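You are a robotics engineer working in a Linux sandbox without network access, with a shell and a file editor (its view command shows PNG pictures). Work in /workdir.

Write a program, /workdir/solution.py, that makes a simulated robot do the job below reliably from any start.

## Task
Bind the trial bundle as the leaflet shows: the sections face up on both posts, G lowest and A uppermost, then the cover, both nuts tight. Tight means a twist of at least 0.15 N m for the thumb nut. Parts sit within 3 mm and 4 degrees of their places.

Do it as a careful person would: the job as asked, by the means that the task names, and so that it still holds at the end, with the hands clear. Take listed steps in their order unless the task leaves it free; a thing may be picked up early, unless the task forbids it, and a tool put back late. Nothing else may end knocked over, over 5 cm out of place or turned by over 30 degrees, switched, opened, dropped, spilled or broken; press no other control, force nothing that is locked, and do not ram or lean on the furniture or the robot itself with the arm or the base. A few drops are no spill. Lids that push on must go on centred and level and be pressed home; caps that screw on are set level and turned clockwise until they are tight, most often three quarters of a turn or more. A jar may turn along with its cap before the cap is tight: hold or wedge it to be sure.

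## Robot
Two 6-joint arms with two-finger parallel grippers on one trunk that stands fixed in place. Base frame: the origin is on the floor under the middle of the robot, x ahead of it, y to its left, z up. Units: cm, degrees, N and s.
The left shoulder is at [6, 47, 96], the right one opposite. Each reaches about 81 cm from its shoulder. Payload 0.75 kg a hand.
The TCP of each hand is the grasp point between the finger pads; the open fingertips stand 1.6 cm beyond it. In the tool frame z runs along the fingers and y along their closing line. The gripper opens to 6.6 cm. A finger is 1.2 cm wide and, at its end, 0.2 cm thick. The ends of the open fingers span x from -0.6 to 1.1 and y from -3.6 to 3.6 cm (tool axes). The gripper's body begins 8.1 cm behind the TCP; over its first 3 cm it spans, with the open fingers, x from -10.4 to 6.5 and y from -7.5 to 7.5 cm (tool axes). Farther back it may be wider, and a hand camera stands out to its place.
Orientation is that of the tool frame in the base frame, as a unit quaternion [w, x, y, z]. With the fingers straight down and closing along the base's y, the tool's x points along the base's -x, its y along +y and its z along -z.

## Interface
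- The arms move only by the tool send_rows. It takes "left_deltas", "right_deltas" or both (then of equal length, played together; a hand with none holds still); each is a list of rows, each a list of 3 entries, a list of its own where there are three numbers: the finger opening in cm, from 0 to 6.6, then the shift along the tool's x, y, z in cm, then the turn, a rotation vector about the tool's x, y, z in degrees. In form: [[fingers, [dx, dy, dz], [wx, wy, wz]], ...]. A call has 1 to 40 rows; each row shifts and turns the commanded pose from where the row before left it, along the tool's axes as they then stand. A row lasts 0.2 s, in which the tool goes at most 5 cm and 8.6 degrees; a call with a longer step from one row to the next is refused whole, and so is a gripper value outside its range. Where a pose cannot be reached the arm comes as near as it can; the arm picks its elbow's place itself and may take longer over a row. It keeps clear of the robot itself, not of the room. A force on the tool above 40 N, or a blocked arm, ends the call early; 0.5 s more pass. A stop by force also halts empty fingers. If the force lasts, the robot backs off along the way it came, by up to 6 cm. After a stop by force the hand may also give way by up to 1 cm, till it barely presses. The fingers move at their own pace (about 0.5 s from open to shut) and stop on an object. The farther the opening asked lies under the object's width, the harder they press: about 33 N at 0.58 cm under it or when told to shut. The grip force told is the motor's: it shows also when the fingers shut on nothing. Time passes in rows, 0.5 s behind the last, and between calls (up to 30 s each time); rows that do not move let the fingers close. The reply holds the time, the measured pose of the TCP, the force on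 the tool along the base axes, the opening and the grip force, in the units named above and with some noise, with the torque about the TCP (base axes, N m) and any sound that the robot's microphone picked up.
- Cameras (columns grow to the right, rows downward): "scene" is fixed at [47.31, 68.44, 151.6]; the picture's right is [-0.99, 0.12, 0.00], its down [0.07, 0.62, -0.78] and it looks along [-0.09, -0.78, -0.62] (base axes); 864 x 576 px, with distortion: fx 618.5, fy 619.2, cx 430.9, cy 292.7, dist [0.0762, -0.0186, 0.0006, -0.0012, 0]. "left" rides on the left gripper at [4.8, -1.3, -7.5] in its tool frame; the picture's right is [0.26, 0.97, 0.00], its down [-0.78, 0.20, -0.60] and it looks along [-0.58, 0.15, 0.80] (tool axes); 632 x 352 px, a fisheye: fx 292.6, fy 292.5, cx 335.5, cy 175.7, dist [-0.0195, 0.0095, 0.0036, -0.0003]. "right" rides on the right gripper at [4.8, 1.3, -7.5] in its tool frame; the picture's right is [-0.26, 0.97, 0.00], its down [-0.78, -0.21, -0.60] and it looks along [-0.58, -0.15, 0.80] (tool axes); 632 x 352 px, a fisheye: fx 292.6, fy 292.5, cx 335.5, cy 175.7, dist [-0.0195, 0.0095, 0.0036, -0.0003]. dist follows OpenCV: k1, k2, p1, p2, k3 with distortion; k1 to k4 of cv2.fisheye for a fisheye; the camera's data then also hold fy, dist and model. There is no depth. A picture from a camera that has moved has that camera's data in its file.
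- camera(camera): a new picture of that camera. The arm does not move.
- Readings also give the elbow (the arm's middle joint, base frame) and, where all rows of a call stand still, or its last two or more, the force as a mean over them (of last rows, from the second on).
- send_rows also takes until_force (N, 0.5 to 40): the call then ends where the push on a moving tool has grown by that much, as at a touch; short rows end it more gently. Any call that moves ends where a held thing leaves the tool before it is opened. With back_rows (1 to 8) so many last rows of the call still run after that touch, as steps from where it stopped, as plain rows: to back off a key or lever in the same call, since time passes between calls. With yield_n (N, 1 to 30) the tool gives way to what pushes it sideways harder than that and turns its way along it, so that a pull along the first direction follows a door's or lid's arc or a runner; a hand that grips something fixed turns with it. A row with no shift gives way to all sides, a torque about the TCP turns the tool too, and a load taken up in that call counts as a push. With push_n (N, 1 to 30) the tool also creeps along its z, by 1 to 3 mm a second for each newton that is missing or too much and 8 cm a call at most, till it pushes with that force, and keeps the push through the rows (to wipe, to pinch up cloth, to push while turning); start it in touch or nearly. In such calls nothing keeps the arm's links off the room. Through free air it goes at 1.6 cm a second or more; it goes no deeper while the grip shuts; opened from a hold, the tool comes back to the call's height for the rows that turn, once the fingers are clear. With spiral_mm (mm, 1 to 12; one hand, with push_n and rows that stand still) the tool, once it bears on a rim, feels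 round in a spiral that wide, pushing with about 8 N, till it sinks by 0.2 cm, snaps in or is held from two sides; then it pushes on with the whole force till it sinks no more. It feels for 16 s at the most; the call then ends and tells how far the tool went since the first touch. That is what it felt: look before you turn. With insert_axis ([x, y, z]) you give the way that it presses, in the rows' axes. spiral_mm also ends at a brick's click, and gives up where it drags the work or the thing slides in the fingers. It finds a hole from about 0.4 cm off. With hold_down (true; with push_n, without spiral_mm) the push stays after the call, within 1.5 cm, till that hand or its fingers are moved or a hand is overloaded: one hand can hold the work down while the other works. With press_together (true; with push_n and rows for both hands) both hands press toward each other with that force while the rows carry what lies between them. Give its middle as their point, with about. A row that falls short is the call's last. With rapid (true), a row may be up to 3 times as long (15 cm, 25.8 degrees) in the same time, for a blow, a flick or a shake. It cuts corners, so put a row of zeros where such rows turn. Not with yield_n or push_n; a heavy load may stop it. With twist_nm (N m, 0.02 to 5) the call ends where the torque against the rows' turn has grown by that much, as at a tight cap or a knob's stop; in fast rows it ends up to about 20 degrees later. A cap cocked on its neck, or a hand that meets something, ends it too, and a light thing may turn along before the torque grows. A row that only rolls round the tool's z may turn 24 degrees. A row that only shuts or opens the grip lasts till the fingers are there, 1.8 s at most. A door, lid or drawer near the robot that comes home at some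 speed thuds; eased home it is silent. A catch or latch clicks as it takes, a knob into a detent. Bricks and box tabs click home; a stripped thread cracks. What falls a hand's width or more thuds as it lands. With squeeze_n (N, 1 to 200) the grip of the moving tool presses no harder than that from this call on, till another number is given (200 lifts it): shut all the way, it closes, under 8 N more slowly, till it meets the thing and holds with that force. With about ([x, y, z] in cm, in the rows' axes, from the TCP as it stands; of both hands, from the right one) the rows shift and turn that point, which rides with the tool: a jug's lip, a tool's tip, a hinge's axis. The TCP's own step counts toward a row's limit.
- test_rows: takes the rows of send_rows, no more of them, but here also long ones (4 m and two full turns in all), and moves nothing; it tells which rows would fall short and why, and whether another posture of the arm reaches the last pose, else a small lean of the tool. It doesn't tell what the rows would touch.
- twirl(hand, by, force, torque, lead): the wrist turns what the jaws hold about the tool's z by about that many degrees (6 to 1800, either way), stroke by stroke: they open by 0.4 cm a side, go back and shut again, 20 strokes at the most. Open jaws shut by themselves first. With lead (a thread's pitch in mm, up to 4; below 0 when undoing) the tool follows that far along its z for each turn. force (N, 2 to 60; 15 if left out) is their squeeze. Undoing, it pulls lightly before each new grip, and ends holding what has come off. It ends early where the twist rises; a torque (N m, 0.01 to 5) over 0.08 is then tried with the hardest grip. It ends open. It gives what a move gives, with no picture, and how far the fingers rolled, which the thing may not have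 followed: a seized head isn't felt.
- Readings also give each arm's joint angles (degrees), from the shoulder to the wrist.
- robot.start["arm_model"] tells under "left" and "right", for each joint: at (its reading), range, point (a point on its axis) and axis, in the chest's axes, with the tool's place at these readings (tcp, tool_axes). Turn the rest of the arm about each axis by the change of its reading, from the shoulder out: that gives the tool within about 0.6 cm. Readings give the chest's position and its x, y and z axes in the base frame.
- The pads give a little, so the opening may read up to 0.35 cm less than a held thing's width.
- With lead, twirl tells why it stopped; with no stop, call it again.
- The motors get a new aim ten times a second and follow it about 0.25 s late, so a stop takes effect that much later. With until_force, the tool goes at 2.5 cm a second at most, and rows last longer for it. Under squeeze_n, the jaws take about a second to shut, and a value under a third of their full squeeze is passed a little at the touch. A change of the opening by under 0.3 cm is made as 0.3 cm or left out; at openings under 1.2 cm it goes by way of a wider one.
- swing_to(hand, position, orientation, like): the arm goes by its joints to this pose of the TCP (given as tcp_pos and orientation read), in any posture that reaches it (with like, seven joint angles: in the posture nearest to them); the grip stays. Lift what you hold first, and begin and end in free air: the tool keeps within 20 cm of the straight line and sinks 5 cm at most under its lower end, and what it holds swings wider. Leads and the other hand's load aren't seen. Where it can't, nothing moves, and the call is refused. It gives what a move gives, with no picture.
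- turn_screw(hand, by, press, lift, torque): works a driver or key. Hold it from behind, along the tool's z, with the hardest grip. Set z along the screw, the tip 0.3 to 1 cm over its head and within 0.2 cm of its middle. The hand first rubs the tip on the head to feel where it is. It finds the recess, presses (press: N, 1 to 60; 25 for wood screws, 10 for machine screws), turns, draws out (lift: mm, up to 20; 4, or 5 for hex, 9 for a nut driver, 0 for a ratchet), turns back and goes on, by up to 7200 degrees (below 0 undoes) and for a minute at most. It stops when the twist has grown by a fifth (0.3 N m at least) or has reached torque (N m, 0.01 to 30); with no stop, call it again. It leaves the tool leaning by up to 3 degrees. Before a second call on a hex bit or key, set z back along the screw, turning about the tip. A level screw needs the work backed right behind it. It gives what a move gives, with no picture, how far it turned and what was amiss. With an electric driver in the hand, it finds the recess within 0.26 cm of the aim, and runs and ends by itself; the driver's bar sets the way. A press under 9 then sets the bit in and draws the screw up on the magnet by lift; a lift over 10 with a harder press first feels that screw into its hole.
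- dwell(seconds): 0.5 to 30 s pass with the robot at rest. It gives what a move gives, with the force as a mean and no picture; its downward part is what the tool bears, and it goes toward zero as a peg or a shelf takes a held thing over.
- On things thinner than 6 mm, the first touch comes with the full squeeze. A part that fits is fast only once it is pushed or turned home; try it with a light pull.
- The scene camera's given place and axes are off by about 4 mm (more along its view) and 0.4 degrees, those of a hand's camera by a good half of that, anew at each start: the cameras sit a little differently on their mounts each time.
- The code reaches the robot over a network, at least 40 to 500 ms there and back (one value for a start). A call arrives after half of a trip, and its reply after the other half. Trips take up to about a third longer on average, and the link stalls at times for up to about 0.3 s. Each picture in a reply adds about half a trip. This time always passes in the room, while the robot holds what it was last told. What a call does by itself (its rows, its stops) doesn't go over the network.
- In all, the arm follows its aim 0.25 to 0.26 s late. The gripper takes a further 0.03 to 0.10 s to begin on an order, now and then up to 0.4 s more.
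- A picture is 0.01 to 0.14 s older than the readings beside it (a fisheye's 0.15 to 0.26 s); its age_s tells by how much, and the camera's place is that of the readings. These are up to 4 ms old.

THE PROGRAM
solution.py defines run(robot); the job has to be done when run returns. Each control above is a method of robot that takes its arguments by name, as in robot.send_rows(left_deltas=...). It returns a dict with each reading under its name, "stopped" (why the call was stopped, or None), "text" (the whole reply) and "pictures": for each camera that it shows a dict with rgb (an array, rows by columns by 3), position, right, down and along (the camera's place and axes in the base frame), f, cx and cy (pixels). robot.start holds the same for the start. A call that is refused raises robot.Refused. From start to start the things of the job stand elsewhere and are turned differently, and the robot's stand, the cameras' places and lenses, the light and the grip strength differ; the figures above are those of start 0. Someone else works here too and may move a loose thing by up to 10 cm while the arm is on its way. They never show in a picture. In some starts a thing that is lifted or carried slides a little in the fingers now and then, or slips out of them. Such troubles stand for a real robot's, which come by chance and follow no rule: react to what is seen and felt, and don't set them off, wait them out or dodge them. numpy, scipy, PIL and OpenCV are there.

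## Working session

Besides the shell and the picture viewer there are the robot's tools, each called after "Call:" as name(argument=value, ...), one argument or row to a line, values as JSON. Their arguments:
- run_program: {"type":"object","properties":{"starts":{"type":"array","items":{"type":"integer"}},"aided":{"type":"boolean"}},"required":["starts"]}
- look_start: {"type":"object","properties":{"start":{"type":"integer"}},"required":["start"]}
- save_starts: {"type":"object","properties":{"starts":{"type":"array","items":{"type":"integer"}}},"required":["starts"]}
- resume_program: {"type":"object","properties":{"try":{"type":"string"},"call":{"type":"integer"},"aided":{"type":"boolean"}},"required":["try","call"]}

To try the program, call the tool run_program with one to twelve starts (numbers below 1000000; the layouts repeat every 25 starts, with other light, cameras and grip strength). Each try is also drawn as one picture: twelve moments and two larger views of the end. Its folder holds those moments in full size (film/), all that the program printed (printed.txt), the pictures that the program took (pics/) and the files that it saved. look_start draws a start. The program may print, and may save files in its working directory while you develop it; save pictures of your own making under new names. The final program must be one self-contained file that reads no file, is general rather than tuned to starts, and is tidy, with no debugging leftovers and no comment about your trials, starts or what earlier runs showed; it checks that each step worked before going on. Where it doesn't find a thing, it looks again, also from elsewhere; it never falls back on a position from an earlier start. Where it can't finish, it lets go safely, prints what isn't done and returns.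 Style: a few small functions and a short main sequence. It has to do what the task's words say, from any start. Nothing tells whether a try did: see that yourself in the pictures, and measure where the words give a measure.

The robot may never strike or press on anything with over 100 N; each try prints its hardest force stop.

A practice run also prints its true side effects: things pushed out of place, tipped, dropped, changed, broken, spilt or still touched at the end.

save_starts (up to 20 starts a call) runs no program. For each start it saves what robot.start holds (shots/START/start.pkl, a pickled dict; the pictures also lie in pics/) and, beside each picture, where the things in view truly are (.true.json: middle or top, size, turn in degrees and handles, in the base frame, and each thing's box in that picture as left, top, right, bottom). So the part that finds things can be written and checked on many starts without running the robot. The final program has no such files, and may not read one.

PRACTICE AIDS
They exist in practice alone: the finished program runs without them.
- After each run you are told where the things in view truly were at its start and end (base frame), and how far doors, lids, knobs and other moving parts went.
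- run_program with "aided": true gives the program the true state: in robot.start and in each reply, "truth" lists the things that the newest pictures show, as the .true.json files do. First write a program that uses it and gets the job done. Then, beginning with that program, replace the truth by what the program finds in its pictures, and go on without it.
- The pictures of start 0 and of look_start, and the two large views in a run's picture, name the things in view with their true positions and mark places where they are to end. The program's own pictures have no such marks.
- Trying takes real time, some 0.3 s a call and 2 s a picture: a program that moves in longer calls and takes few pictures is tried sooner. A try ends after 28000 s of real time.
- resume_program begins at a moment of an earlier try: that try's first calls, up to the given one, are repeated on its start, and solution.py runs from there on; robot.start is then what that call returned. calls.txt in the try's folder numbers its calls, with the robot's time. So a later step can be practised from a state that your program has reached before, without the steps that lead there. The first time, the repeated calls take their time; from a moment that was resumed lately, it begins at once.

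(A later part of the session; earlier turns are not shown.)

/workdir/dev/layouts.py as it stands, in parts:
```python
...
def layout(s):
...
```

```bash
cd /workdir; cat src/00_head.py src/10_space.py src/20_things.py src/30_vision.py
```

```text
"""Bind the trial bundle: seven sections and the cover onto two posts, then both thumb nuts."""
from itertools import permutations, product

import cv2
import numpy as np
from scipy.optimize import linear_sum_assignment
from scipy.spatial import ConvexHull
from scipy.spatial.transform import Rotation

# ---------------------------------------------------------------- poses (4 x 4, cm and degrees)

inv, norm = np.linalg.inv, np.linalg.norm
UP = np.array([0., 0., 1.])


def pose(axes=np.eye(3), at=(0, 0, 0)):
    result = np.eye(4)
    result[:3, :3], result[:3, 3] = axes, at
    return result


def shift(x=0., y=0., z=0.):
    return pose(at=(x, y, z))


def turn(x=0., y=0., z=0.):
    return pose(cv2.Rodrigues(np.radians([x, y, z], dtype=float))[0])


def twist(step):
    """A pose as its shift and its rotation vector."""
    return np.r_[step[:3, 3], Rotation.from_matrix(step[:3, :3]).as_rotvec(degrees=True)]


def untwist(six):
    return shift(*six[:3]) @ turn(*six[3:])


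def place(frame, points):
    return np.asarray(points, float) @ frame[:3, :3].T + frame[:3, 3]


def unit(vectors):
    return vectors / (norm(vectors, axis=-1, keepdims=True) + 1e-12)


def heading(vector):
    return np.degrees(np.arctan2(vector[1], vector[0]))


def corners(xs, ys, zs):
    return np.array(list(product(xs, ys, zs)), float)


class Solid:
    """The convex hull of some points."""

    def __init__(self, points):
        self.points = np.asarray(points, float)
        self.planes = np.unique(ConvexHull(self.points).equations.round(5), axis=0)

    def distance(self, points):
        return (points @ self.planes[:, :3].T + self.planes[:, 3]).max(-1)

    def hides(self, eye, points):
        outside = self.planes[:, :3] @ eye + self.planes[:, 3] + .02
        rate = (points - eye) @ self.planes[:, :3].T + 1e-12
        cut = -outside / rate
        return np.where(rate < 0, cut, 0).max(-1).clip(0) < np.where(rate > 0, cut, 1).min(-1).clip(None, 1)


def box(xs, ys, zs):
    return Solid(corners(xs, ys, zs))


# ---------------------------------------------------------------- the things' shapes

def edge(start, end, outward, facing, spacing=.4):
    """Marks along a line: each is its point, the line's way, the way out of the paint and the painted face's normal."""
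    start, end = np.array(start, float), np.array(end, float)
    count = max(1, int(norm(end - start) / spacing))
    points = start + (end - start) * (np.arange(count)[:, None] + .5) / count
    return np.array([[point, unit(end - start), outward, facing] for point in points])


def outline(xs, ys, z, sign=1):
    """Marks round a level rectangle that is painted inside (sign 1) or outside (sign -1)."""
    return np.concatenate([edge((x, ys[0] + .3, z), (x, ys[1] - .3, z), (side * sign, 0, 0), UP)
                           for x, side in zip(xs, (-1, 1))] +
                          [edge((xs[0] + .3, y, z), (xs[1] - .3, y, z), (0, side * sign, 0), UP)
                           for y, side in zip(ys, (-1, 1))])


def ring(centre, radius, sign=1, count=12):
    ways = [np.array([np.cos(a), np.sin(a), 0]) for a in np.arange(count) * 2 * np.pi / count]
    return np.array([[centre + radius * way, np.cross(UP, way), sign * way, UP] for way in ways])


def box_edges(*spans):
    """Marks on all edges of a box, once for either face that meets there."""
    axes, marks = np.eye(3), []
    for (i, j, k), a, b in product(permutations(range(3)), (0, 1), (0, 1)):
        start, end = np.zeros(3), np.zeros(3)
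        start[[i, j, k]] = spans[i][a], spans[j][b], spans[k][0]
        end[[i, j, k]] = spans[i][a], spans[j][b], spans[k][1]
        marks.append(edge(start, end, (2 * a - 1) * axes[i], (2 * b - 1) * axes[j]))
    return np.concatenate(marks)


class Body:
    """A rigid thing: its solids, the marks where its paint ends, its pose and the doubt about that."""

    def __init__(self, paint, solids, marks=np.zeros((0, 4, 3)), silhouette=False):
        self.paint, self.solids, self.marks, self.silhouette = paint, solids, marks, silhouette
        self.pose, self.doubt = np.eye(4), np.ones(6)

    def marks_for(self, eye):
        """The marks whose face is turned to the eye (given in the body's frame)."""
        sight = unit(eye - self.marks[:, 0])
        keep = (sight * self.marks[:, 3]).sum(-1) > .08
        if self.silhouette:
            keep &= (sight * self.marks[:, 2]).sum(-1) < 0
        return self.marks[keep]


# ---------------------------------------------------------------- pictures

PAINTS = {  # each in shade and in light, against the table's grey
    "white": [(1., 1., 1.), (1.3, 1.3, 1.3)], "grey": [(.58, .58, .57), (.75, .75, .74)],
    "black": [(.15, .15, .15), (.33, .33, .33)], "wood": [(.5, .37, .22), (.95, .77, .48), (1.2, 1.06, .84)],
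    "purple": [(.27, .14, .28), (.55, .32, .58), (.72, .5, .78)], "red": [(.74, .26, .24), (1., .45, .42)],
    "orange": [(.95, .58, .23), (1.25, .88, .48)], "yellow": [(.85, .7, .26), (1.2, 1.1, .5)],
    "green": [(.42, .7, .4), (.65, .97, .68)], "blue": [(.28, .43, .64), (.5, .72, 1.)],
    "pink": [(1.05, .76, .88), (1.25, 1.03, 1.18)]}


def tint(rgb):
    """Colours as two chroma values and a lightness that counts for little."""
    light = rgb.mean(-1) + .06
    return np.stack([(rgb[..., 0] - rgb[..., 1]) / light,
                     .6 * (rgb[..., 0] + rgb[..., 1] - 2 * rgb[..., 2]) / light, .3 * np.log(light)], -1)


def sample(image, pixels):
    flat = np.nan_to_num(pixels).reshape(-1, pixels.shape[-2], 2).clip(-9, 9999).astype(np.float32)
    parts = [cv2.remap(image, flat[i:i + 30000], None, cv2.INTER_LINEAR, borderMode=cv2.BORDER_REPLICATE)
             for i in range(0, len(flat), 30000)]
    return np.concatenate(parts).reshape(pixels.shape[:-1] + image.shape[2:])


class View:
    """A picture, its lens, and the pose of its camera with the doubt about it."""

    def __init__(self, picture, doubt, blockers=()):
        axes = np.array([picture["right"], picture["down"], picture["along"]]).T
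        self.pose = pose(Rotation.from_matrix(axes).as_matrix(), picture["position"])
        self.told, self.doubt, self.lens, self.blockers = self.pose, doubt, picture, blockers
        rgb = picture["rgb"].astype(np.float32) + 1
        red, green, blue = rgb[::4, ::4].reshape(-1, 3).T
        plain = (abs((red + blue) / green - 2) < .16) & (abs(blue / red - .88) < .2) & (green > 90)
        self.rgb = rgb / np.median(np.c_[red, green, blue][plain], axis=0) if plain.sum() > 50 else rgb / 170
        self.tint = tint(cv2.GaussianBlur(self.rgb, (0, 0), .7))
        self.shares = {}

    def project(self, points):
        x, y, z = np.moveaxis(place(inv(self.pose), points), -1, 0)
        k = self.lens["dist"]
        if self.lens["model"] == "fisheye":
            radius = np.hypot(x, y) + 1e-9
            angle = np.arctan2(radius, z).clip(None, 1.5)
            scale = angle * np.polyval([*k[3::-1], 1], angle ** 2) / radius
            u, v = x * scale, y * scale
        else:
            x, y = (x / z.clip(1e-3)).clip(-1.5, 1.5), (y / z.clip(1e-3)).clip(-1.5, 1.5)
            r2 = x * x + y * y
            scale = np.polyval([k[4], k[1], k[0], 1], r2)
            u = x * scale + 2 * k[2] * x * y + k[3] * (r2 + 2 * x * x)
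            v = y * scale + 2 * k[3] * x * y + k[2] * (r2 + 2 * y * y)
        return np.stack([self.lens["f"] * u + self.lens["cx"], self.lens["fy"] * v + self.lens["cy"]], -1)

    def holds(self, pixels):
        size = np.array(self.rgb.shape[1::-1])
        inside = ((pixels > 4) & (pixels < size - 5)).all(-1)
        if self.lens["model"] == "fisheye":
            inside &= norm(pixels - [self.lens["cx"], self.lens["cy"]], axis=-1) < 1.05 * self.lens["f"]
        return inside

    def sees(self, points, bodies):
        clear = self.holds(self.project(points))
        for frame, solid in [(b.pose, s) for b in bodies for s in b.solids] + [(self.pose, s) for s in self.blockers]:
            back = inv(frame)
            clear[clear] = ~solid.hides(place(back, self.pose[:3, 3]), place(back, points[clear]))
        return clear

    def share(self, paint):
        """For each pixel, how likely it is to show that paint."""
        if not self.shares:
            odds = {name: sum((.003 + cv2.transform(np.square(self.tint - shade), np.ones((1, 3)))) ** -2
                              for shade in tint(np.float32(shades))) for name, shades in PAINTS.items()}
            total = sum(odds.values())
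            self.shares = {name: (value / total).astype(np.float32) for name, value in odds.items()}
        return self.shares[paint]


def crossings(view, body, bodies, reach):
    """Where the picture shows the body's paint end, near each mark: points, normals, misses in pixels, weights."""
    marks = body.marks_for(place(inv(body.pose), view.pose[:3, 3]))
    points = place(body.pose, marks[:, 0])
    along, outward = marks[:, 1] @ body.pose[:3, :3].T, marks[:, 2] @ body.pose[:3, :3].T
    seen = view.sees(points, bodies)
    if not seen.any():
        return np.zeros((0, 3)), np.zeros((0, 2)), np.zeros(0), np.zeros(0)
    points, along, outward = points[seen], along[seen], outward[seen]
    pixels = view.project(points)
    tangent = unit(view.project(points + .05 * along) - pixels)
    normal = tangent[:, ::-1] * [1, -1]
    normal *= np.sign(((view.project(points + .05 * outward) - pixels) * normal).sum(-1))[:, None]
    steps = np.arange(-reach - 2, reach + 2.1, .5)
    line = pixels[:, None] + normal[:, None] * steps[:, None]
    rgb = np.mean([sample(view.rgb, line + side * tangent[:, None]) for side in (-1, 0, 1)], axis=0)
    if body.paint:
        share = sample(view.share(body.paint), line)
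    else:
        share = (norm(rgb - rgb[:, -2:-1], axis=-1) / .25).clip(0, 1)
    slope = norm(rgb[:, 2:] - rgb[:, :-2], axis=-1)
    peak = (slope[:, 3:-3] >= slope[:, 2:-4]) & (slope[:, 3:-3] >= slope[:, 4:-2])
    score = peak * (slope[:, 3:-3] / .06).clip(0, 1) * (share[:, :-8] - share[:, 8:]).clip(0)
    best = (score / (1 + (steps[4:-4] / reach) ** 2)).argmax(1)
    rows = np.arange(len(best))
    window = slope[rows[:, None], best[:, None] + np.arange(1, 6)]
    window = (window - .5 * window[:, 2:3]).clip(0) + 1e-9
    miss = steps[best + 4] + window @ np.linspace(-1, 1, 5) / window.sum(1)
    return points, normal, miss, (score[rows, best] / .4).clip(0, 1) * (score[rows, best] > .1)


def leverage(view, points, normal, frame):
    """Pixels along the normals that the points go for each cm and degree that they move with the frame."""
    pixels = view.project(points)
    push = np.stack([((view.project(points + .01 * axis) - pixels) * normal).sum(-1) / .01
                     for axis in frame[:3, :3].T], -1)
    return np.c_[push, np.radians(np.cross(place(inv(frame), points), push))]


def fit(views, shown, free, others=(), reaches=(8, 6, 4, 3, 2, 2)):
    """Move the free views and bodies till the shown bodies' marks lie on the pictures' edges.

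    Gives, for each shown body, how many marks met an edge and how many were in sight."""
    expected = [thing.pose for thing in free]
    trust = np.concatenate([1 / np.square(thing.doubt) for thing in free])
    for reach in reaches:
        matrix = np.diag(trust)
        vector = trust * np.concatenate([twist(inv(thing.pose) @ first) for thing, first in zip(free, expected)])
        met = {body: np.zeros(2) for body in shown}
        for view, body in product(views, shown):
            points, normal, miss, weight = crossings(view, body, [*shown, *others], reach)
            met[body] += (weight > 0) @ (abs(miss) < 1.2).astype(float), len(miss)
            weight = .3 * weight / (1 + (4 * miss / reach) ** 2) * (2 / reach) ** 2
            rows = np.hstack([leverage(view, points, normal, thing.pose) * ((thing is body) - (thing is view))
                              for thing in free])
            matrix += rows.T @ (rows * weight[:, None])
            vector += rows.T @ (miss * weight)
        for thing, step in zip(free, np.linalg.solve(matrix, vector).reshape(-1, 6)):
            thing.pose = thing.pose @ untwist(step)
    return met


def contrast(view, body, frames, others=(), width=.5):
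    """For the body at each of these poses: how well its paint ends where its marks are."""
    marks = body.marks_for(place(inv(body.pose), view.pose[:3, 3]))
    marks = marks[~np.any([s.hides(place(inv(b.pose), view.pose[:3, 3]), place(inv(b.pose) @ body.pose, marks[:, 0]))
                           for b in (body, *others) for s in b.solids], axis=0)]
    marks = marks[::len(marks) // 80 + 1]
    if not len(marks):
        return np.zeros(len(frames))
    sides = []
    for side in (-width, width):
        points = (marks[:, 0] + side * marks[:, 2]) @ frames[:, :3, :3].transpose(0, 2, 1) + frames[:, None, :3, 3]
        pixels = view.project(points)
        sides.append(sample(view.share(body.paint), pixels))
    return ((sides[0] - sides[1]) * view.holds(pixels)).mean(-1)


def trials(frame, *ranges):
    """The frame after each combination of these shifts (x, y, z) and turns (x, y, z) in its own axes."""
    six = np.array(list(product(*ranges)), float)
    frames = np.tile(np.eye(4), (len(six), 1, 1))
    frames[:, :3, :3], frames[:, :3, 3] = Rotation.from_rotvec(six[:, 3:], degrees=True).as_matrix(), six[:, :3]
    return frame @ frames


def spread(limit, step):
    return np.arange(-int(limit / step), int(limit / step) + 1) * step
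```

```bash
cd /workdir; cat dev/kin.py dev/lib0.py dev/fing.py dev/dv.py dev/layouts.py dev/build.sh
```

```text
import numpy as np
from scipy.spatial.transform import Rotation as Rot
def rx(a): return Rot.from_euler('x',a,degrees=True).as_matrix()
def ry(a): return Rot.from_euler('y',a,degrees=True).as_matrix()
def rz(a): return Rot.from_euler('z',a,degrees=True).as_matrix()
SH={'left':np.array([6,47,96.]),'right':np.array([6,-47,96.])}
SG={'left':-1,'right':1}
TOOL=ry(90)
LO=np.array([-175,-104,2,-175,-105,-175.]);HI=np.array([175,70,178,175,126,175.])
def fk(h,q):
    s=SG[h]
    R=rz(s*q[0])@ry(q[1]); e=SH[h]+R@[5.955,0,30]
    R=R@ry(q[2]-90); w=e+R@[30,0,0]
    R=R@rx(s*q[3])@ry(q[4])@rx(s*q[5])@TOOL
    T=np.eye(4);T[:3,:3]=R;T[:3,3]=w+20*R[:,2]
    return T
def ik(h,T):
    s=SG[h]; w=T[:3,3]-20*T[:3,2]-SH[h]
    a=np.hypot(5.955,30); off=np.degrees(np.arctan2(5.955,30)); d=np.linalg.norm(w)
    if d>a+30: return []
    yaw=np.degrees(np.arctan2(w[1],w[0])); r=np.hypot(w[0],w[1])
    q2=np.degrees(np.arctan2(r,w[2])-np.arccos((a*a+d*d-900)/(2*a*d)))-off
    q3=180-np.degrees(np.arccos((a*a+900-d*d)/(60*a)))+off
    M=(rz(yaw)@ry(q2+q3-90)).T@T[:3,:3]@TOOL.T
    e=Rot.from_matrix(M).as_euler('XYX',degrees=True)
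    out=[]
    for u in (e,[e[0]+180,-e[1],e[2]+180]):
        q=np.array([s*yaw,q2,q3,s*u[0],u[1],s*u[2]]); q=(q+180)%360-180
        if np.all(q>=LO) and np.all(q<=HI): out.append(q)
    return out
if __name__=='__main__':
    import pickle
    for s in (0,1,4):
        d=pickle.load(open(f'shots/{s}/start.pkl','rb'))
        for h in SH:
            m=d['arm_model'][h]; q=np.delete(m['at'],2); T=fk(h,q)
            print(h,np.round(T[:3,3]-[0,0,96]-m['tcp'],3),np.round(T[:3,:3].T-m['tool_axes'],3).ravel(),np.round(ik(h,T),1))
    for x,y in [(59.7,-16),(59.7,-24),(54.7,-11),(59.7,-11),(54.7,-6),(49.7,-11)]:
        for tilt in range(0,40):
            yaw=np.degrees(np.arctan2(y+47,x-6))
            T=np.eye(4);T[:3,:3]=rz(yaw)@ry(-tilt)@np.diag([-1,1,-1.]);T[:3,3]=[x,y,86.2]
            q=ik('right',T)
            if q: print(x,y,tilt,np.round(q[0]));break
import sys; sys.path.insert(0,'/workdir/dev')
import numpy as np, pickle
from scipy.spatial.transform import Rotation as Rot
from kin import *
np.set_printoptions(precision=2,suppress=True,linewidth=200)
def pose(R,p):
    T=np.eye(4);T[:3,:3]=R;T[:3,3]=p;return T
def shift(x=0,y=0,z=0): return pose(np.eye(3),[x,y,z])
def turn(v): return pose(Rot.from_rotvec(v,degrees=True).as_matrix(),[0,0,0])
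def rotvec(T): return Rot.from_matrix(T[:3,:3]).as_rotvec(degrees=True)
inv=np.linalg.inv
DOWN=np.diag([-1.,1,-1])
def quat(T):
    q=Rot.from_matrix(T[:3,:3]).as_quat(); return [float(v) for v in (q[3],q[0],q[1],q[2])]
LOG=[]
class Arm:
    def __init__(s,robot,h):
        s.robot=robot;s.h=h;s.read(robot.start);s.aim=s.pose.copy();s.grip=min(s.width,6.6)
    def read(s,r):
        h=s.h;q=r[h+'_orientation']
        s.pose=pose(Rot.from_quat([q[1],q[2],q[3],q[0]]).as_matrix(),r[h+'_tcp_pos'])
        s.q=np.delete(r[h+'_joint angles'],2); s.width=r[h+'_gripper_width']; s.force=np.array(r[h+'_wrist_force']); s.r=r
        if r['stopped']: print('STOPPED',r['stopped'])
        if hasattr(s,'aim'): LOG.append((h,s.aim.copy(),{k:v for k,v in r.items() if k not in('pictures','truth')}))
        return r
    def swing(s,T,like=None):
        kw={} if like is None else dict(like=[float(v) for v in np.insert(like,2,0)])
        r=s.robot.swing_to(hand=s.h,position=[float(v) for v in T[:3,3]],orientation=quat(T),**kw); s.aim=T.copy(); return s.read(r)
    def rows(s,Ts,grip=None,step=2.,deg=6.,still=0,**kw):
        if grip is not None: s.grip=grip
        rows=[];A=s.aim
        for B in Ts:
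            D=inv(A)@B; n=int(max(1,np.ceil(np.linalg.norm(D[:3,3])/step),np.ceil(np.linalg.norm(rotvec(D))/deg)))
            P=np.eye(4)
            for i in range(1,n+1):
                Q=shift(*D[:3,3]*i/n)@turn(rotvec(D)*i/n); d=inv(P)@Q; P=Q
                rows.append([float(s.grip),d[:3,3].tolist(),rotvec(d).tolist()])
            A=B
        rows+=[[float(s.grip),[0,0,0],[0,0,0]]]*still
        s.aim=A.copy()
        for i in range(0,len(rows),40):
            r=s.read(s.robot.send_rows(**{s.h+'_deltas':rows[i:i+40]},**kw))
            if r['stopped']: break
        return r
    def err(s,T): return T[:3,3]-s.pose[:3,3], Rot.from_matrix(T[:3,:3]@s.pose[:3,:3].T).as_rotvec(degrees=True)
    def settle(s,T,tol=.12,n=5):
        for i in range(n):
            dp,dr=s.err(T)
            if np.linalg.norm(dp)<tol and np.linalg.norm(dr)<tol*5: break
            s.rows([pose(Rot.from_rotvec(dr,degrees=True).as_matrix()@s.aim[:3,:3],s.aim[:3,3]+dp)])
        print(s.h,'settled',i,*s.err(T),'q',s.q)
    def jaws(s,g,**kw):
        r=s.rows([],grip=g,still=1,**kw); print(s.h,'jaws',g,s.width,r[s.h+'_grasp_force']); return r
    def test(s,T):
        D=inv(s.aim)@T
        return s.robot.test_rows(**{s.h+'_deltas':[[float(s.grip),D[:3,3].tolist(),rotvec(D).tolist()]]})['text'][-300:]
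CAMP={'left':np.array([4.8,-1.3,-7.5]),'right':np.array([4.8,1.3,-7.5])}
CAMR={'left':np.array([[.26,.97,0],[-.78,.2,-.6],[-.58,.15,.8]]).T,'right':np.array([[-.26,.97,0],[-.78,-.21,-.6],[-.58,-.15,.8]]).T}
CAM={h:pose(Rot.from_matrix(CAMR[h]).as_matrix(),CAMP[h]) for h in CAMP}
def lookpose(h,eye,at,roll=0,up=(0,0,1)):
    z=np.subtract(at,eye);z=z/np.linalg.norm(z);x=np.cross(up,z);x/=np.linalg.norm(x);y=np.cross(z,x)
    return pose(np.array([x,y,z]).T@rz(roll),eye)@inv(CAM[h])
def snap(robot,c,wait=True):
    if wait: robot.dwell(seconds=0.5)
    r=robot.camera(camera=c); LOG.append(('pic',c,{k:v for k,v in r['pictures'][c].items()},r.get('truth'))); return r
def dump(): pickle.dump(LOG,open('log.pkl','wb'))
def thing(robot,name): return [t for t in robot.start['truth'] if t['name'].startswith(name)][0]
def sweep(A,T,q=None,**kw):
    q0=min(ik(A.h,A.aim),key=lambda q:np.abs(q-A.q).max())
    if q is None:
        S=ik(A.h,T)
        S=[q for q in S if q[4]*q0[4]>0] or S
        q=min(S,key=lambda q:np.abs(q-q0).max())
    n=int(np.abs(q-q0).max()/4)+2
    u=np.linspace(0,1,n+1)[1:]
    return A.rows([fk(A.h,q0+(q-q0)*t) for t in u],step=4.5,deg=8,**kw)
FLAT=np.array([[0,1,0],[0,0,1],[1,0,0.]]).T
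def which(robot):
    import os; cwd=os.getcwd()
    import layouts
    c=thing(robot,'costs')['centre'] if any(t['name'].startswith('costs') for t in robot.start['truth']) else None
    Ls=[layouts.layout(s) for s in range(25)]; os.chdir(cwd)
    return min(Ls,key=lambda d:np.hypot(d['plates']['G'][0]-c[0],d['plates']['G'][1]-c[1]))
from dv import *
CAMS={h:pose(Rotation.from_matrix(np.array([[-.26*s,.97,0],[-.78,-.205*s,-.6],[-.58,-.15*s,.8]]).T).as_matrix(),[4.8,1.3*s,-7.5]) for h,s in(('left',-1),('right',1))}
FINGER=np.array([[x,y,z] for xs,ys,z in [((-.6,.9),(0,.3),1.6),((-1.2,1.75),(0,2.9),-2.6),((-1.8,2.1),(0,3.6),-4.2),((-2,2.3),(0,3.6),-8.1)] for x in xs for y in ys])
def fingers(w): return [FINGER*[1,s,1]+[0,s*w/2,0] for s in(-1,1)]
if __name__=='__main__':
    ims=[]
    for f,h,w in [('008_start2/pics/013_right','right',6.6),('005_start4/pics/010_right','right',3.5),('006_start4/pics/043_right','right',.5),('008_start2/pics/048_left','left',6.6)]:
        v=View(loadpic(f'/workdir/runs/{f}.png'),1,[Solid(place(inv(CAMS[h]),p)) for p in fingers(w)])
        im=v.lens['rgb'][:,:,::-1].copy(); im=(255*(im/255)**.6).astype(np.uint8)
        # blocked mask
        a,b=np.meshgrid(np.linspace(-1.3,1.3,700),np.linspace(-.7,.7,400)); t=np.hypot(a,b); D=np.stack([np.sin(t)*a/t,np.sin(t)*b/t,np.cos(t)],-1).reshape(-1,3)*40
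        P=place(v.pose,D); px=v.project(P); ok=v.holds(px); hid=ok&~v.sees(P,[])
        m=np.zeros(im.shape[:2],np.uint8); q=px[hid].round().astype(int); m[q[:,1],q[:,0]]=1; m=cv2.morphologyEx(m,cv2.MORPH_CLOSE,np.ones((3,3)))
        cv2.drawContours(im,cv2.findContours(m,cv2.RETR_LIST,cv2.CHAIN_APPROX_NONE)[0],-1,(0,255,0),1); ims.append(im)
    mont(ims,'/workdir/view/a.png',2)
    # exact camera mount from readings
    for h in('left','right'):
        Ms=[]
        for s in range(30):
            d=pickle.load(open(f'/workdir/shots/{s}/start.pkl','rb')); m=d['arm_model'][h]; T=pose(np.array(m['tool_axes']).T,np.add(m['tcp'],[0,0,96])); Ms.append(twist(inv(CAMS[h])@inv(T)@View(d['pictures'][h],1).pose))
        print(h,np.mean(Ms,0),np.std(Ms,0), d['pictures'][h]['f'],d['pictures'][h]['cx'])
    print({(pickle.load(open(f'/workdir/shots/{s}/start.pkl','rb'))['pictures']['left']['f']) for s in range(30)})
import sys; sys.path.insert(0,'/workdir/dev')
from core import *
import core, cam as _cam, pickle, glob
from mont import mont
np.set_printoptions(precision=2,suppress=True,linewidth=200)
loadpic=_cam.loadpic
def overlay(view,shown,others=(),scale=2,reach=2,crop=None,wire=False):
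    im=cv2.resize(view.lens['rgb'][:,:,::-1],None,fx=scale,fy=scale,interpolation=cv2.INTER_CUBIC)
    for b in shown:
        pts,n,miss,w=crossings(view,b,[*shown,*others],reach)
        if not len(pts): continue
        px=view.project(pts)
        for p,nn,m,ww in zip(px,n,miss,w):
            c=(0,255,0) if ww>0 and abs(m)<1.2 else (0,0,255)
            cv2.circle(im,tuple(np.round(((p+.5)*scale-.5)*16).astype(int)),14,c,-1,cv2.LINE_AA,4)
    if wire:
        for fr,s in [(b.pose,s) for b in others for s in b.solids]+[(view.pose,s) for s in view.blockers]:
            P=place(fr,s.points); E=np.concatenate([np.linspace(P[i],P[j],12) for i in range(len(P)) for j in range(i)])
            px=(view.project(E)+.5)*scale-.5
            cv2.polylines(im,[cv2.convexHull(px.astype(np.int32))],True,(255,255,0),1)
    if crop is not None:
        c=((view.project(np.array([crop[0]]))[0])*scale).astype(int); h=crop[1]
        im=cv2.copyMakeBorder(im,h,h,h,h,0); c=np.clip(c,0,np.array(im.shape[1::-1])-2*h); im=im[c[1]:c[1]+2*h,c[0]:c[0]+2*h]
    return im
import sys; sys.path.insert(0,'/workdir/dev')
import os; os.chdir('/workdir')
from truths import load
JIG={0:(53.5,-10),11:(53.5,-20),13:(48.5,-10),20:(38.5,-15),22:(43.5,-20),23:(48.5,-15)}
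LET={'costs':'G','exhibits':'F','letters':'E','reports':'D','statements':'C','orders':'B','pleadings':'A','front':'V'}
def layout(s):
    T=load(s); d={'nuts':[],'plates':{}}
    for t in T:
        n=t['name'].split()[0]
        if n in LET: d['plates'][LET[n]]=(t['centre'][0],t['centre'][1],t['yaw'])
        if n=='back': d['jig']=tuple(t['centre'][:2])
        if n=='thumb': d['nuts'].append(tuple(t['centre'][:2]))
        if n=='leaflet': d['leaflet']=(t['centre'],t['yaw'],t['size'],t['tilt'])
    if 'jig' not in d: d['jig']=JIG[s%25]
    if s==0: d['nuts']=layout(25)['nuts']
    return d
#!/bin/bash
cd /workdir && cat src/[0-9]*.py > dev/core.py
```

View /workdir/start0/pics/000_scene.png

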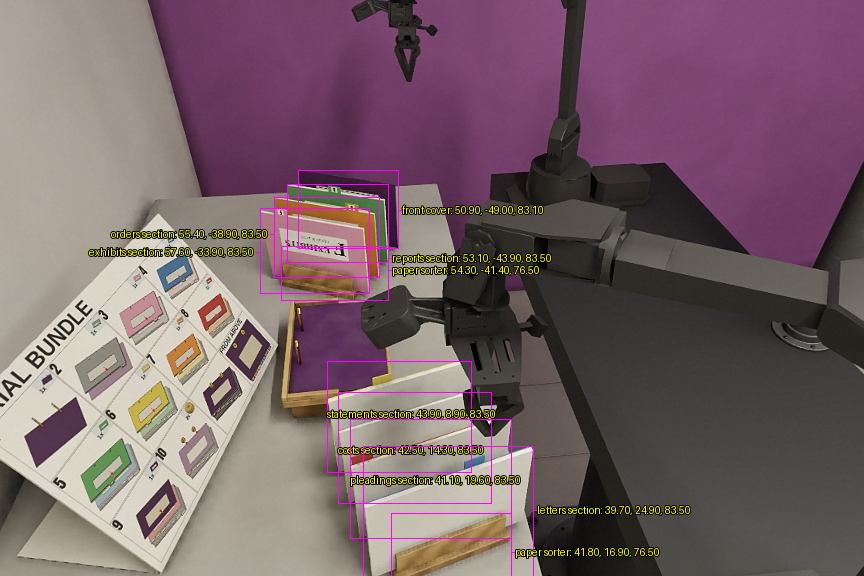

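View /workdir/runs/006_start4/pics/063_left.png

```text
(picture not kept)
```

```bash
cd /workdir; cat dev/geo1.py dev/geo2.py dev/geo3.py dev/feas.py; cat solution.py; python - <<'E'
import sys; sys.path.insert(0,'dev')
import layouts, numpy as np
for s in range(25):
    d=layouts.layout(s); p=d['plates']
    print(s,d['jig'],'G',np.round(p['G'],0),'B',np.round(p['B'],0),'nuts',np.round(d['nuts'],0).tolist(),'leaf',np.round(d['leaflet'][0][:2],0) if 'leaflet' in d else None, round(d['leaflet'][1]) if 'leaflet' in d else None)
E
```

```text
from dv import *
from layouts import layout
from scipy.optimize import least_squares
# params: platform x0,x1,hy,z0,z1 ; lip x0,x1,hy,z ; fence xin,xout,yin,yout,xs,z ; board z
P0=dict(px0=-8.5,px1=8.7,phy=11.7,pz0=-1.8,pz1=-.2,lx0=-8.4,lx1=-7.8,lhy=10.8,lz=.05,fxi=7.8,fxo=8.6,fyi=10.9,fyo=11.7,fxs=0.,fz=.9)
def make(p):
    sp=[((p['px0'],p['px1']),(-p['phy'],p['phy']),(p['pz0'],p['pz1'])),((p['lx0'],p['lx1']),(-p['lhy'],p['lhy']),(p['pz1'],p['lz'])),
        ((p['fxi'],p['fxo']),(-p['fyo'],p['fyo']),(p['pz1'],p['fz'])),((p['fxs'],p['fxi']),(p['fyi'],p['fyo']),(p['pz1'],p['fz'])),((p['fxs'],p['fxi']),(-p['fyo'],-p['fyi']),(p['pz1'],p['fz']))]
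    jig=Body('wood',[box(*s) for s in sp],np.concatenate([box_edges(*s) for s in sp]),True)
    board=Body('purple',[box((-7.7,7.7),(-10.8,10.8),(-.2,0))],outline((-7.7,7.7),(-10.8,10.8),0))
    return jig,board
def views():
    V=[]
    for s in (4,12,2):
        d=layout(s)
        for f in sorted(glob.glob(f'/workdir/runs/008_start{s}/pics/*.png'))[3:]:
            v=View(loadpic(f),np.array([1.5,1.5,1.5,3,3,3]) if 'scene' not in f else np.array([.5,.5,.7,.5,.5,.5])); v.name=f; v.jig=shift(*d['jig'],80.2); v.s=s; V.append(v)
    return V
def register(v,jig,board):
    jig.pose=board.pose=v.jig
    if 'scene' not in v.name:
        F=trials(np.eye(4),[0],[0],[0],spread(6,.5),spread(6,.5),spread(4,2))
        fr=v.pose@F@inv(v.pose)@board.pose
        sc=contrast(v,board,fr); v.pose=v.pose@inv(F[sc.argmax()])
    return fit([v],[jig,board],[v])
if __name__=='__main__':
    jig,board=make(P0); V=views(); ims=[]
    for v in V:
        met=register(v,jig,board); print(v.name[-27:],[m for m in met.values()],twist(inv(v.told)@v.pose))
        if v.s==2 and len(ims)<6: ims.append(overlay(v,[jig,board],crop=(v.jig[:3,3],260)))
    mont(ims,'/workdir/view/a.png',3)
from geo1 import *
from fing import CAMS,fingers
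from scipy.spatial import cKDTree
def bundle(V,make,P,keys,setup,reaches,prior=.3,show=True):
    P=dict(P); P0=dict(P)
    for reach in reaches:
        B=make(P); D=[]
        for k in keys:
            for e in (1e-5,-1e-5):
                Q=dict(P);Q[k]+=e; B2=make(Q)
                if all(len(a.marks)==len(b.marks) for a,b in zip(B,B2)): break
            D.append([(b.marks[:,0]-a.marks[:,0])/e for a,b in zip(B,B2)])
        trees=[cKDTree(b.marks[:,0]) for b in B]
        n=len(keys); H=np.eye(n+6*len(V)); H[:n,:n]/=prior**2; g=np.zeros(len(H)); g[:n]=[(P0[k]-P[k])/prior**2 for k in keys]; res=[]
        for i,v in enumerate(V):
            others=setup(v,B); sl=slice(n+6*i,n+6*i+6); H[sl,sl]=np.diag(1/np.square(v.doubt)); g[sl]=twist(inv(v.pose)@v.told)/np.square(v.doubt)
            for j,b in enumerate(B):
                pts,nr,miss,w=crossings(v,b,[*B,*others],reach)
                if not len(pts): continue
                idx=trees[j].query(place(inv(b.pose),pts))[1]; push=leverage(v,pts,nr,b.pose)[:,:3]
                J=np.zeros((len(pts),len(H))); J[:,sl]=-leverage(v,pts,nr,v.pose)
                for a in range(n): J[:,a]=(push*D[a][j][idx]).sum(1)
                res+=list(miss[w>.5]); w=.3*w/(1+(4*miss/reach)**2)*(2/reach)**2
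                H+=J.T@(J*w[:,None]); g+=J.T@(miss*w)
        x=np.linalg.solve(H,g)
        for a,k in enumerate(keys): P[k]+=x[a]
        for i,v in enumerate(V): v.pose=v.pose@untwist(x[n+6*i:n+6*i+6])
    sd=np.sqrt(np.diag(inv(H)))
    print('median miss',np.median(np.abs(res)),len(res)); print({k:(round(P[k],3),round(sd[a],3)) for a,k in enumerate(keys)}.__repr__().replace('np.float64',''))
    return P
def allviews():
    V=views()
    for v in V:
        for h in CAMS:
            if h in v.name: v.blockers=[Solid(place(inv(CAMS[h]),p)) for p in fingers(6.6)]
    return V
if __name__=='__main__':
    P=dict(P0); P['px0']=-8.2; P['pz0']=-1.6; V=allviews()
    for v in V: register(v,*make(P))
    def setup(v,B):
        for b in B: b.pose=v.jig
        return []
    P=bundle(V,make,P,[k for k in P],setup,(6,6,5,5,4,4,3,3,2,2,2,2))
    jig,board=make(P); ims=[]
    for v in V:
        setup(v,(jig,board))
        if v.name[-27:] in('08_start2/pics/058_left.png','8_start2/pics/020_right.png','_start12/pics/017_right.png','_start12/pics/025_right.png','08_start4/pics/055_left.png','8_start4/pics/024_right.png'): ims.append(overlay(v,[jig,board],crop=(v.jig[:3,3],260)))
    mont(ims,'/workdir/view/a.png',3)
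    pickle.dump((P,{v.name:v.pose for v in V}),open('geo2.pkl','wb'))
from geo2 import *
class Posts(Body):
    def __init__(s,p):
        super().__init__(None,[]); s.p=p; s.marks=np.concatenate([edge((p['x'],y*p['y'],.3),(p['x'],y*p['y'],p['top']-p['r']),UP,UP,.2) for y in(-1,1)])
    def marks_for(s,eye):
        m=s.marks; sight=unit(eye-m[:,0]); side=unit(np.cross(UP,sight)); out=[]
        for k in(-1,1): out.append(np.stack([m[:,0]+k*s.p['r']*side,m[:,1],k*side,sight],1))
        for y in(-1,1):
            c=np.array([s.p['x'],y*s.p['y'],s.p['top']-s.p['r']]); g=unit(eye-c); sd=unit(np.cross(UP,g)); up=np.cross(g,sd)
            for a in np.radians([-50,-25,0,25,50]):
                w=np.cos(a)*up+np.sin(a)*sd; out.append(np.array([[c+s.p['r']*w,np.cross(g,w),w,g]]))
        return np.concatenate(out)
if __name__=='__main__':
    P=dict(P0); P.update(px0=-8.25,pz0=-1.4,px1=8.55,lx0=-8.3,fz=.7,lz=0.05); V=allviews()
    for v in V:
        jig,board=make(P); jig.pose=board.pose=v.jig
        if 'scene' not in v.name:
            F=trials(np.eye(4),[0],[0],[-1,0,1],spread(6,.5),spread(6,.5),spread(5,1.5))
            sc=contrast(v,board,v.pose@F@inv(v.pose)@board.pose); v.pose=v.pose@inv(F[sc.argmax()])
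        fit([v],[jig,board],[v],reaches=(12,12,8,8,6,6,4,3,2))
    def setup(v,B):
        for b in B: b.pose=v.jig
        return []
    P=bundle(V,make,P,[k for k in P if k not in('lz','lx1')],setup,(5,5,4,4,3,3,2,2,2,2))
    jig,board=make(P); ims=[]
    # posts
    pp=dict(x=6.15,y=4,top=5.2,r=.25)
    for reach in (5,4,3,3,2,2):
        J=[];M=[];W=[]
        for v in V:
            po=Posts(pp); po.pose=jig.pose=board.pose=v.jig
            pts,nr,miss,w=crossings(v,po,[jig,board],reach)
            if not len(pts): continue
            l=place(inv(v.jig),pts); push=leverage(v,pts,nr,v.jig)[:,:3]; cap=l[:,2]>pp['top']-pp['r']
            J.append(np.c_[push[:,0],push[:,1]*np.sign(l[:,1]),push[:,2]*cap,norm(push,axis=1)-push[:,2]*cap]);M.append(miss);W.append(w/(1+(4*miss/reach)**2))
        J,M,W=map(np.concatenate,(J,M,W)); x=np.linalg.solve(J.T@(J*W[:,None]),J.T@(M*W))
        for k,d in zip(pp,x): pp[k]+=d
    print(pp,np.median(np.abs(M[W>.2])))
    for v in V:
        po=Posts(pp); po.pose=jig.pose=board.pose=v.jig; po.doubt=np.array([.3,.3,.001,.001,.001,2])
        met=fit([v],[jig,board],[v],reaches=(2,)); met.update(fit([v],[po],[po],[jig,board],reaches=(3,2,2)))
        print(v.name[-20:-4],[round(m[0]/max(m[1],1),2) for m in met.values()],twist(inv(v.jig)@po.pose)[[0,1,5]],twist(inv(v.told)@v.pose))
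        if v.name[-27:] in('08_start2/pics/058_left.png','8_start2/pics/020_right.png','_start12/pics/017_right.png','_start12/pics/025_right.png','08_start4/pics/055_left.png','8_start4/pics/024_right.png'): ims.append(overlay(v,[jig,board,po],scale=3,crop=(v.jig[:3,3]+[6,0,2],230)))
    mont(ims,'/workdir/view/a.png',3)
    pickle.dump((P,{v.name:v.pose for v in V}),open('geo2.pkl','wb'))
from layouts import *
from lib0 import *
# plate frame in sorter: x down (to holes), z face normal, y left. origin top edge middle
def plate(p):
    x,y,yaw=p; n=rz(yaw)@[0,1,0]; u=np.array([0,0,-1.])
    return pose(np.array([u,np.cross(n,u),n]).T,[x,y,90.2])
def grasp(s,a,flip=0): # tool in plate frame
    return pose(rz(a)@FLAT@rz(180*flip),[1,s,0])
def margin(h,T):
    w=T[:3,3]-20*T[:3,2]-SH[h]
    return (60.58-np.linalg.norm(w)) if ik(h,T) else -9
for s in range(25):
    d=layout(s); out=[]
    for k in 'CGAE':
        P=plate(d['plates'][k]); o=k+':'
        for h in ('left','right'):
            best=[]
            for sy in range(-9,10,3):
                for a in range(-75,76,15):
                    G=P@grasp(sy,a); m=min(margin(h,G),margin(h,shift(z=5)@G))
                    if m>0.7: best.append((abs(sy)/3+abs(a)/15,sy,a))
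            o+=(f'{h[0]}({min(best)[1]},{min(best)[2]})' if best else '').ljust(10)
        out.append(o)
    print(str(s).ljust(2),d['jig'],int(d['plates']['C'][2]),' '.join(out), d.get('leaflet',''))
import sys; sys.path.insert(0,'/workdir/dev')
from lib0 import *
def run(robot):
    try: main(robot)
    finally: dump()
def toq(A,q): sweep(A,None,np.array(q,float))
def best(h,eye,at,rolls):
    c=[]
    for r in rolls:
        T=lookpose(h,eye,at,r)
        c+=[(np.abs(q[[3,5]]).sum()+abs(r),r,T) for q in ik(h,T) if q[4]>10 and T[2,3]>87]
    return min(c,key=lambda c:c[0])[2] if c else None
def main(robot):
    L,R=Arm(robot,'left'),Arm(robot,'right')
    for A in (L,R): A.rows([shift(z=112-A.pose[2,3])@A.pose],step=4); toq(A,[-15,-20,95,0,90,0])
    r=snap(robot,'scene'); T=r['truth']
    d=which(robot); so=[d['plates']['G'],d['plates']['B']]; bx,by=d['jig']
    toq(R,[35,-20,95,0,90,35])
    views=[([bx-14,by,112],[bx,by,80]),([bx-16,by-6,103],[bx+2,by,80]),([bx-6,by-2,100],[bx+4,by,82]),([bx-3,by-12,104],[bx+3,by,82]),([bx-14,by,112],[bx,by,80]),
           ([so[0][0]-10,so[0][1]-24,118],[so[0][0],so[0][1],86]),([so[1][0]-8,so[1][1]+20,120],[so[1][0],so[1][1],86]),([bx-14,by,112],[bx,by,80])]
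    for eye,at in views:
        P=best('right',eye,at,range(-60,61,15))
        if P is None: print('none',eye); continue
        sweep(R,P); snap(robot,'right')
    toq(R,[35,-20,95,0,90,35]); toq(R,[-15,-20,95,0,90,0]); toq(L,[45,-10,90,0,80,0])
    for eye,at in [([bx-3,by+18,108],[bx+4,by,84]),([bx-6,by+14,104],[bx+4,by,84]),([bx-8,by+22,106],[bx+4,by,84]),([bx-3,by+18,108],[bx+4,by,84])]:
        c=[(np.abs(q[[3,5]]).sum(),T) for r in range(0,360,15) for T in [lookpose('left',eye,at,r)] for q in ik('left',T) if q[4]>10 and T[2,3]>95]
        if not c: print('none L',eye); continue
        sweep(L,min(c,key=lambda c:c[0])[1]); snap(robot,'left')
0 (53.5, -10) G [  42.   14. -165.] B [ 55. -39. -24.] nuts [[58.0, -25.0], [38.0, -23.0]] leaf None None
1 (48.5, -25.0) G [  41.    4. -153.] B [ 43. -55. -18.] nuts [[39.0, -16.0], [38.0, -30.0]] leaf [ 76. -14.] -91
2 (53.5, -20.0) G [  46.    8. -164.] B [ 41. -42. -11.] nuts [[40.0, -6.0], [40.0, -21.0]] leaf None None
3 (48.5, -15.0) G [ 48.  15. 158.] B [ 41. -39.  30.] nuts [[32.0, -21.0], [45.0, -0.0]] leaf None None
4 (43.5, -20.0) G [  44.    5. -145.] B [ 49. -50. -35.] nuts [[32.0, -12.0], [30.0, -25.0]] leaf None None
5 (48.5, -25.0) G [  43.    5. -157.] B [ 38. -54.  34.] nuts [[32.0, -13.0], [38.0, -39.0]] leaf None None
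6 (48.5, -25.0) G [  40.    4. -149.] B [ 51. -49.  -2.] nuts [[38.0, -24.0], [38.0, -36.0]] leaf None None
7 (43.5, -25.0) G [ 48.   2. 167.] B [ 40. -53. -15.] nuts [[34.0, -40.0], [40.0, -40.0]] leaf [ 66. -30.] -84
8 (48.5, -15.0) G [ 47.  12. 178.] B [ 41. -43. -10.] nuts [[36.0, -18.0], [32.0, -4.0]] leaf None None
9 (53.5, -20.0) G [  48.    9. -179.] B [ 40. -47.  -7.] nuts [[58.0, -3.0], [35.0, -23.0]] leaf None None
10 (43.5, -20.0) G [ 49.   9. 175.] B [ 45. -50. -31.] nuts [[31.0, -10.0], [51.0, -36.0]] leaf [ 70. -26.] -89
11 (53.5, -20) G [  42.    4. -178.] B [ 60. -48.  19.] nuts [[43.0, -15.0], [44.0, -7.0]] leaf None None
12 (38.5, -15.0) G [  43.   12. -180.] B [ 37. -44.  25.] nuts [[27.0, -27.0], [18.0, -4.0]] leaf [ 69. -16.] -85
13 (48.5, -10) G [ 40.  18. 154.] B [ 53. -40.   6.] nuts [[33.0, -8.0], [36.0, -23.0]] leaf None None
14 (43.5, -20.0) G [ 43.   7. 147.] B [ 40. -46. -20.] nuts [[34.0, -16.0], [29.0, -23.0]] leaf None None
15 (43.5, -15.0) G [  48.   12. -152.] B [ 44. -41.  -5.] nuts [[29.0, -18.0], [33.0, -2.0]] leaf [ 73. -14.] -94
16 (43.5, -20.0) G [  49.    8. -165.] B [ 52. -50.  -5.] nuts [[27.0, -20.0], [30.0, -9.0]] leaf None None
17 (43.5, -20.0) G [ 39.   6. 158.] B [ 46. -47. -30.] nuts [[28.0, -18.0], [32.0, -23.0]] leaf None None
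18 (48.5, -15.0) G [ 37.  11. 179.] B [ 44. -40. -32.] nuts [[45.0, 1.0], [31.0, -3.0]] leaf None None
19 (53.5, -20.0) G [  41.    7. -176.] B [ 43. -47.   4.] nuts [[41.0, -5.0], [61.0, -36.0]] leaf None None
20 (38.5, -15) G [  37.   14. -176.] B [ 45. -44.  21.] nuts [[24.0, -11.0], [38.0, -31.0]] leaf None None
21 (43.5, -20.0) G [ 44.   9. 173.] B [ 51. -50. -13.] nuts [[31.0, -14.0], [52.0, -36.0]] leaf None None
22 (43.5, -20) G [ 50.   9. 171.] B [ 46. -47.  37.] nuts [[42.0, -4.0], [31.0, -12.0]] leaf None None
23 (48.5, -15) G [  44.   14. -179.] B [ 47. -45.  13.] nuts [[32.0, -25.0], [36.0, -14.0]] leaf None None
24 (43.5, -20.0) G [ 46.   6. 169.] B [ 47. -49. -33.] nuts [[22.0, -34.0], [24.0, -29.0]] leaf None None
```

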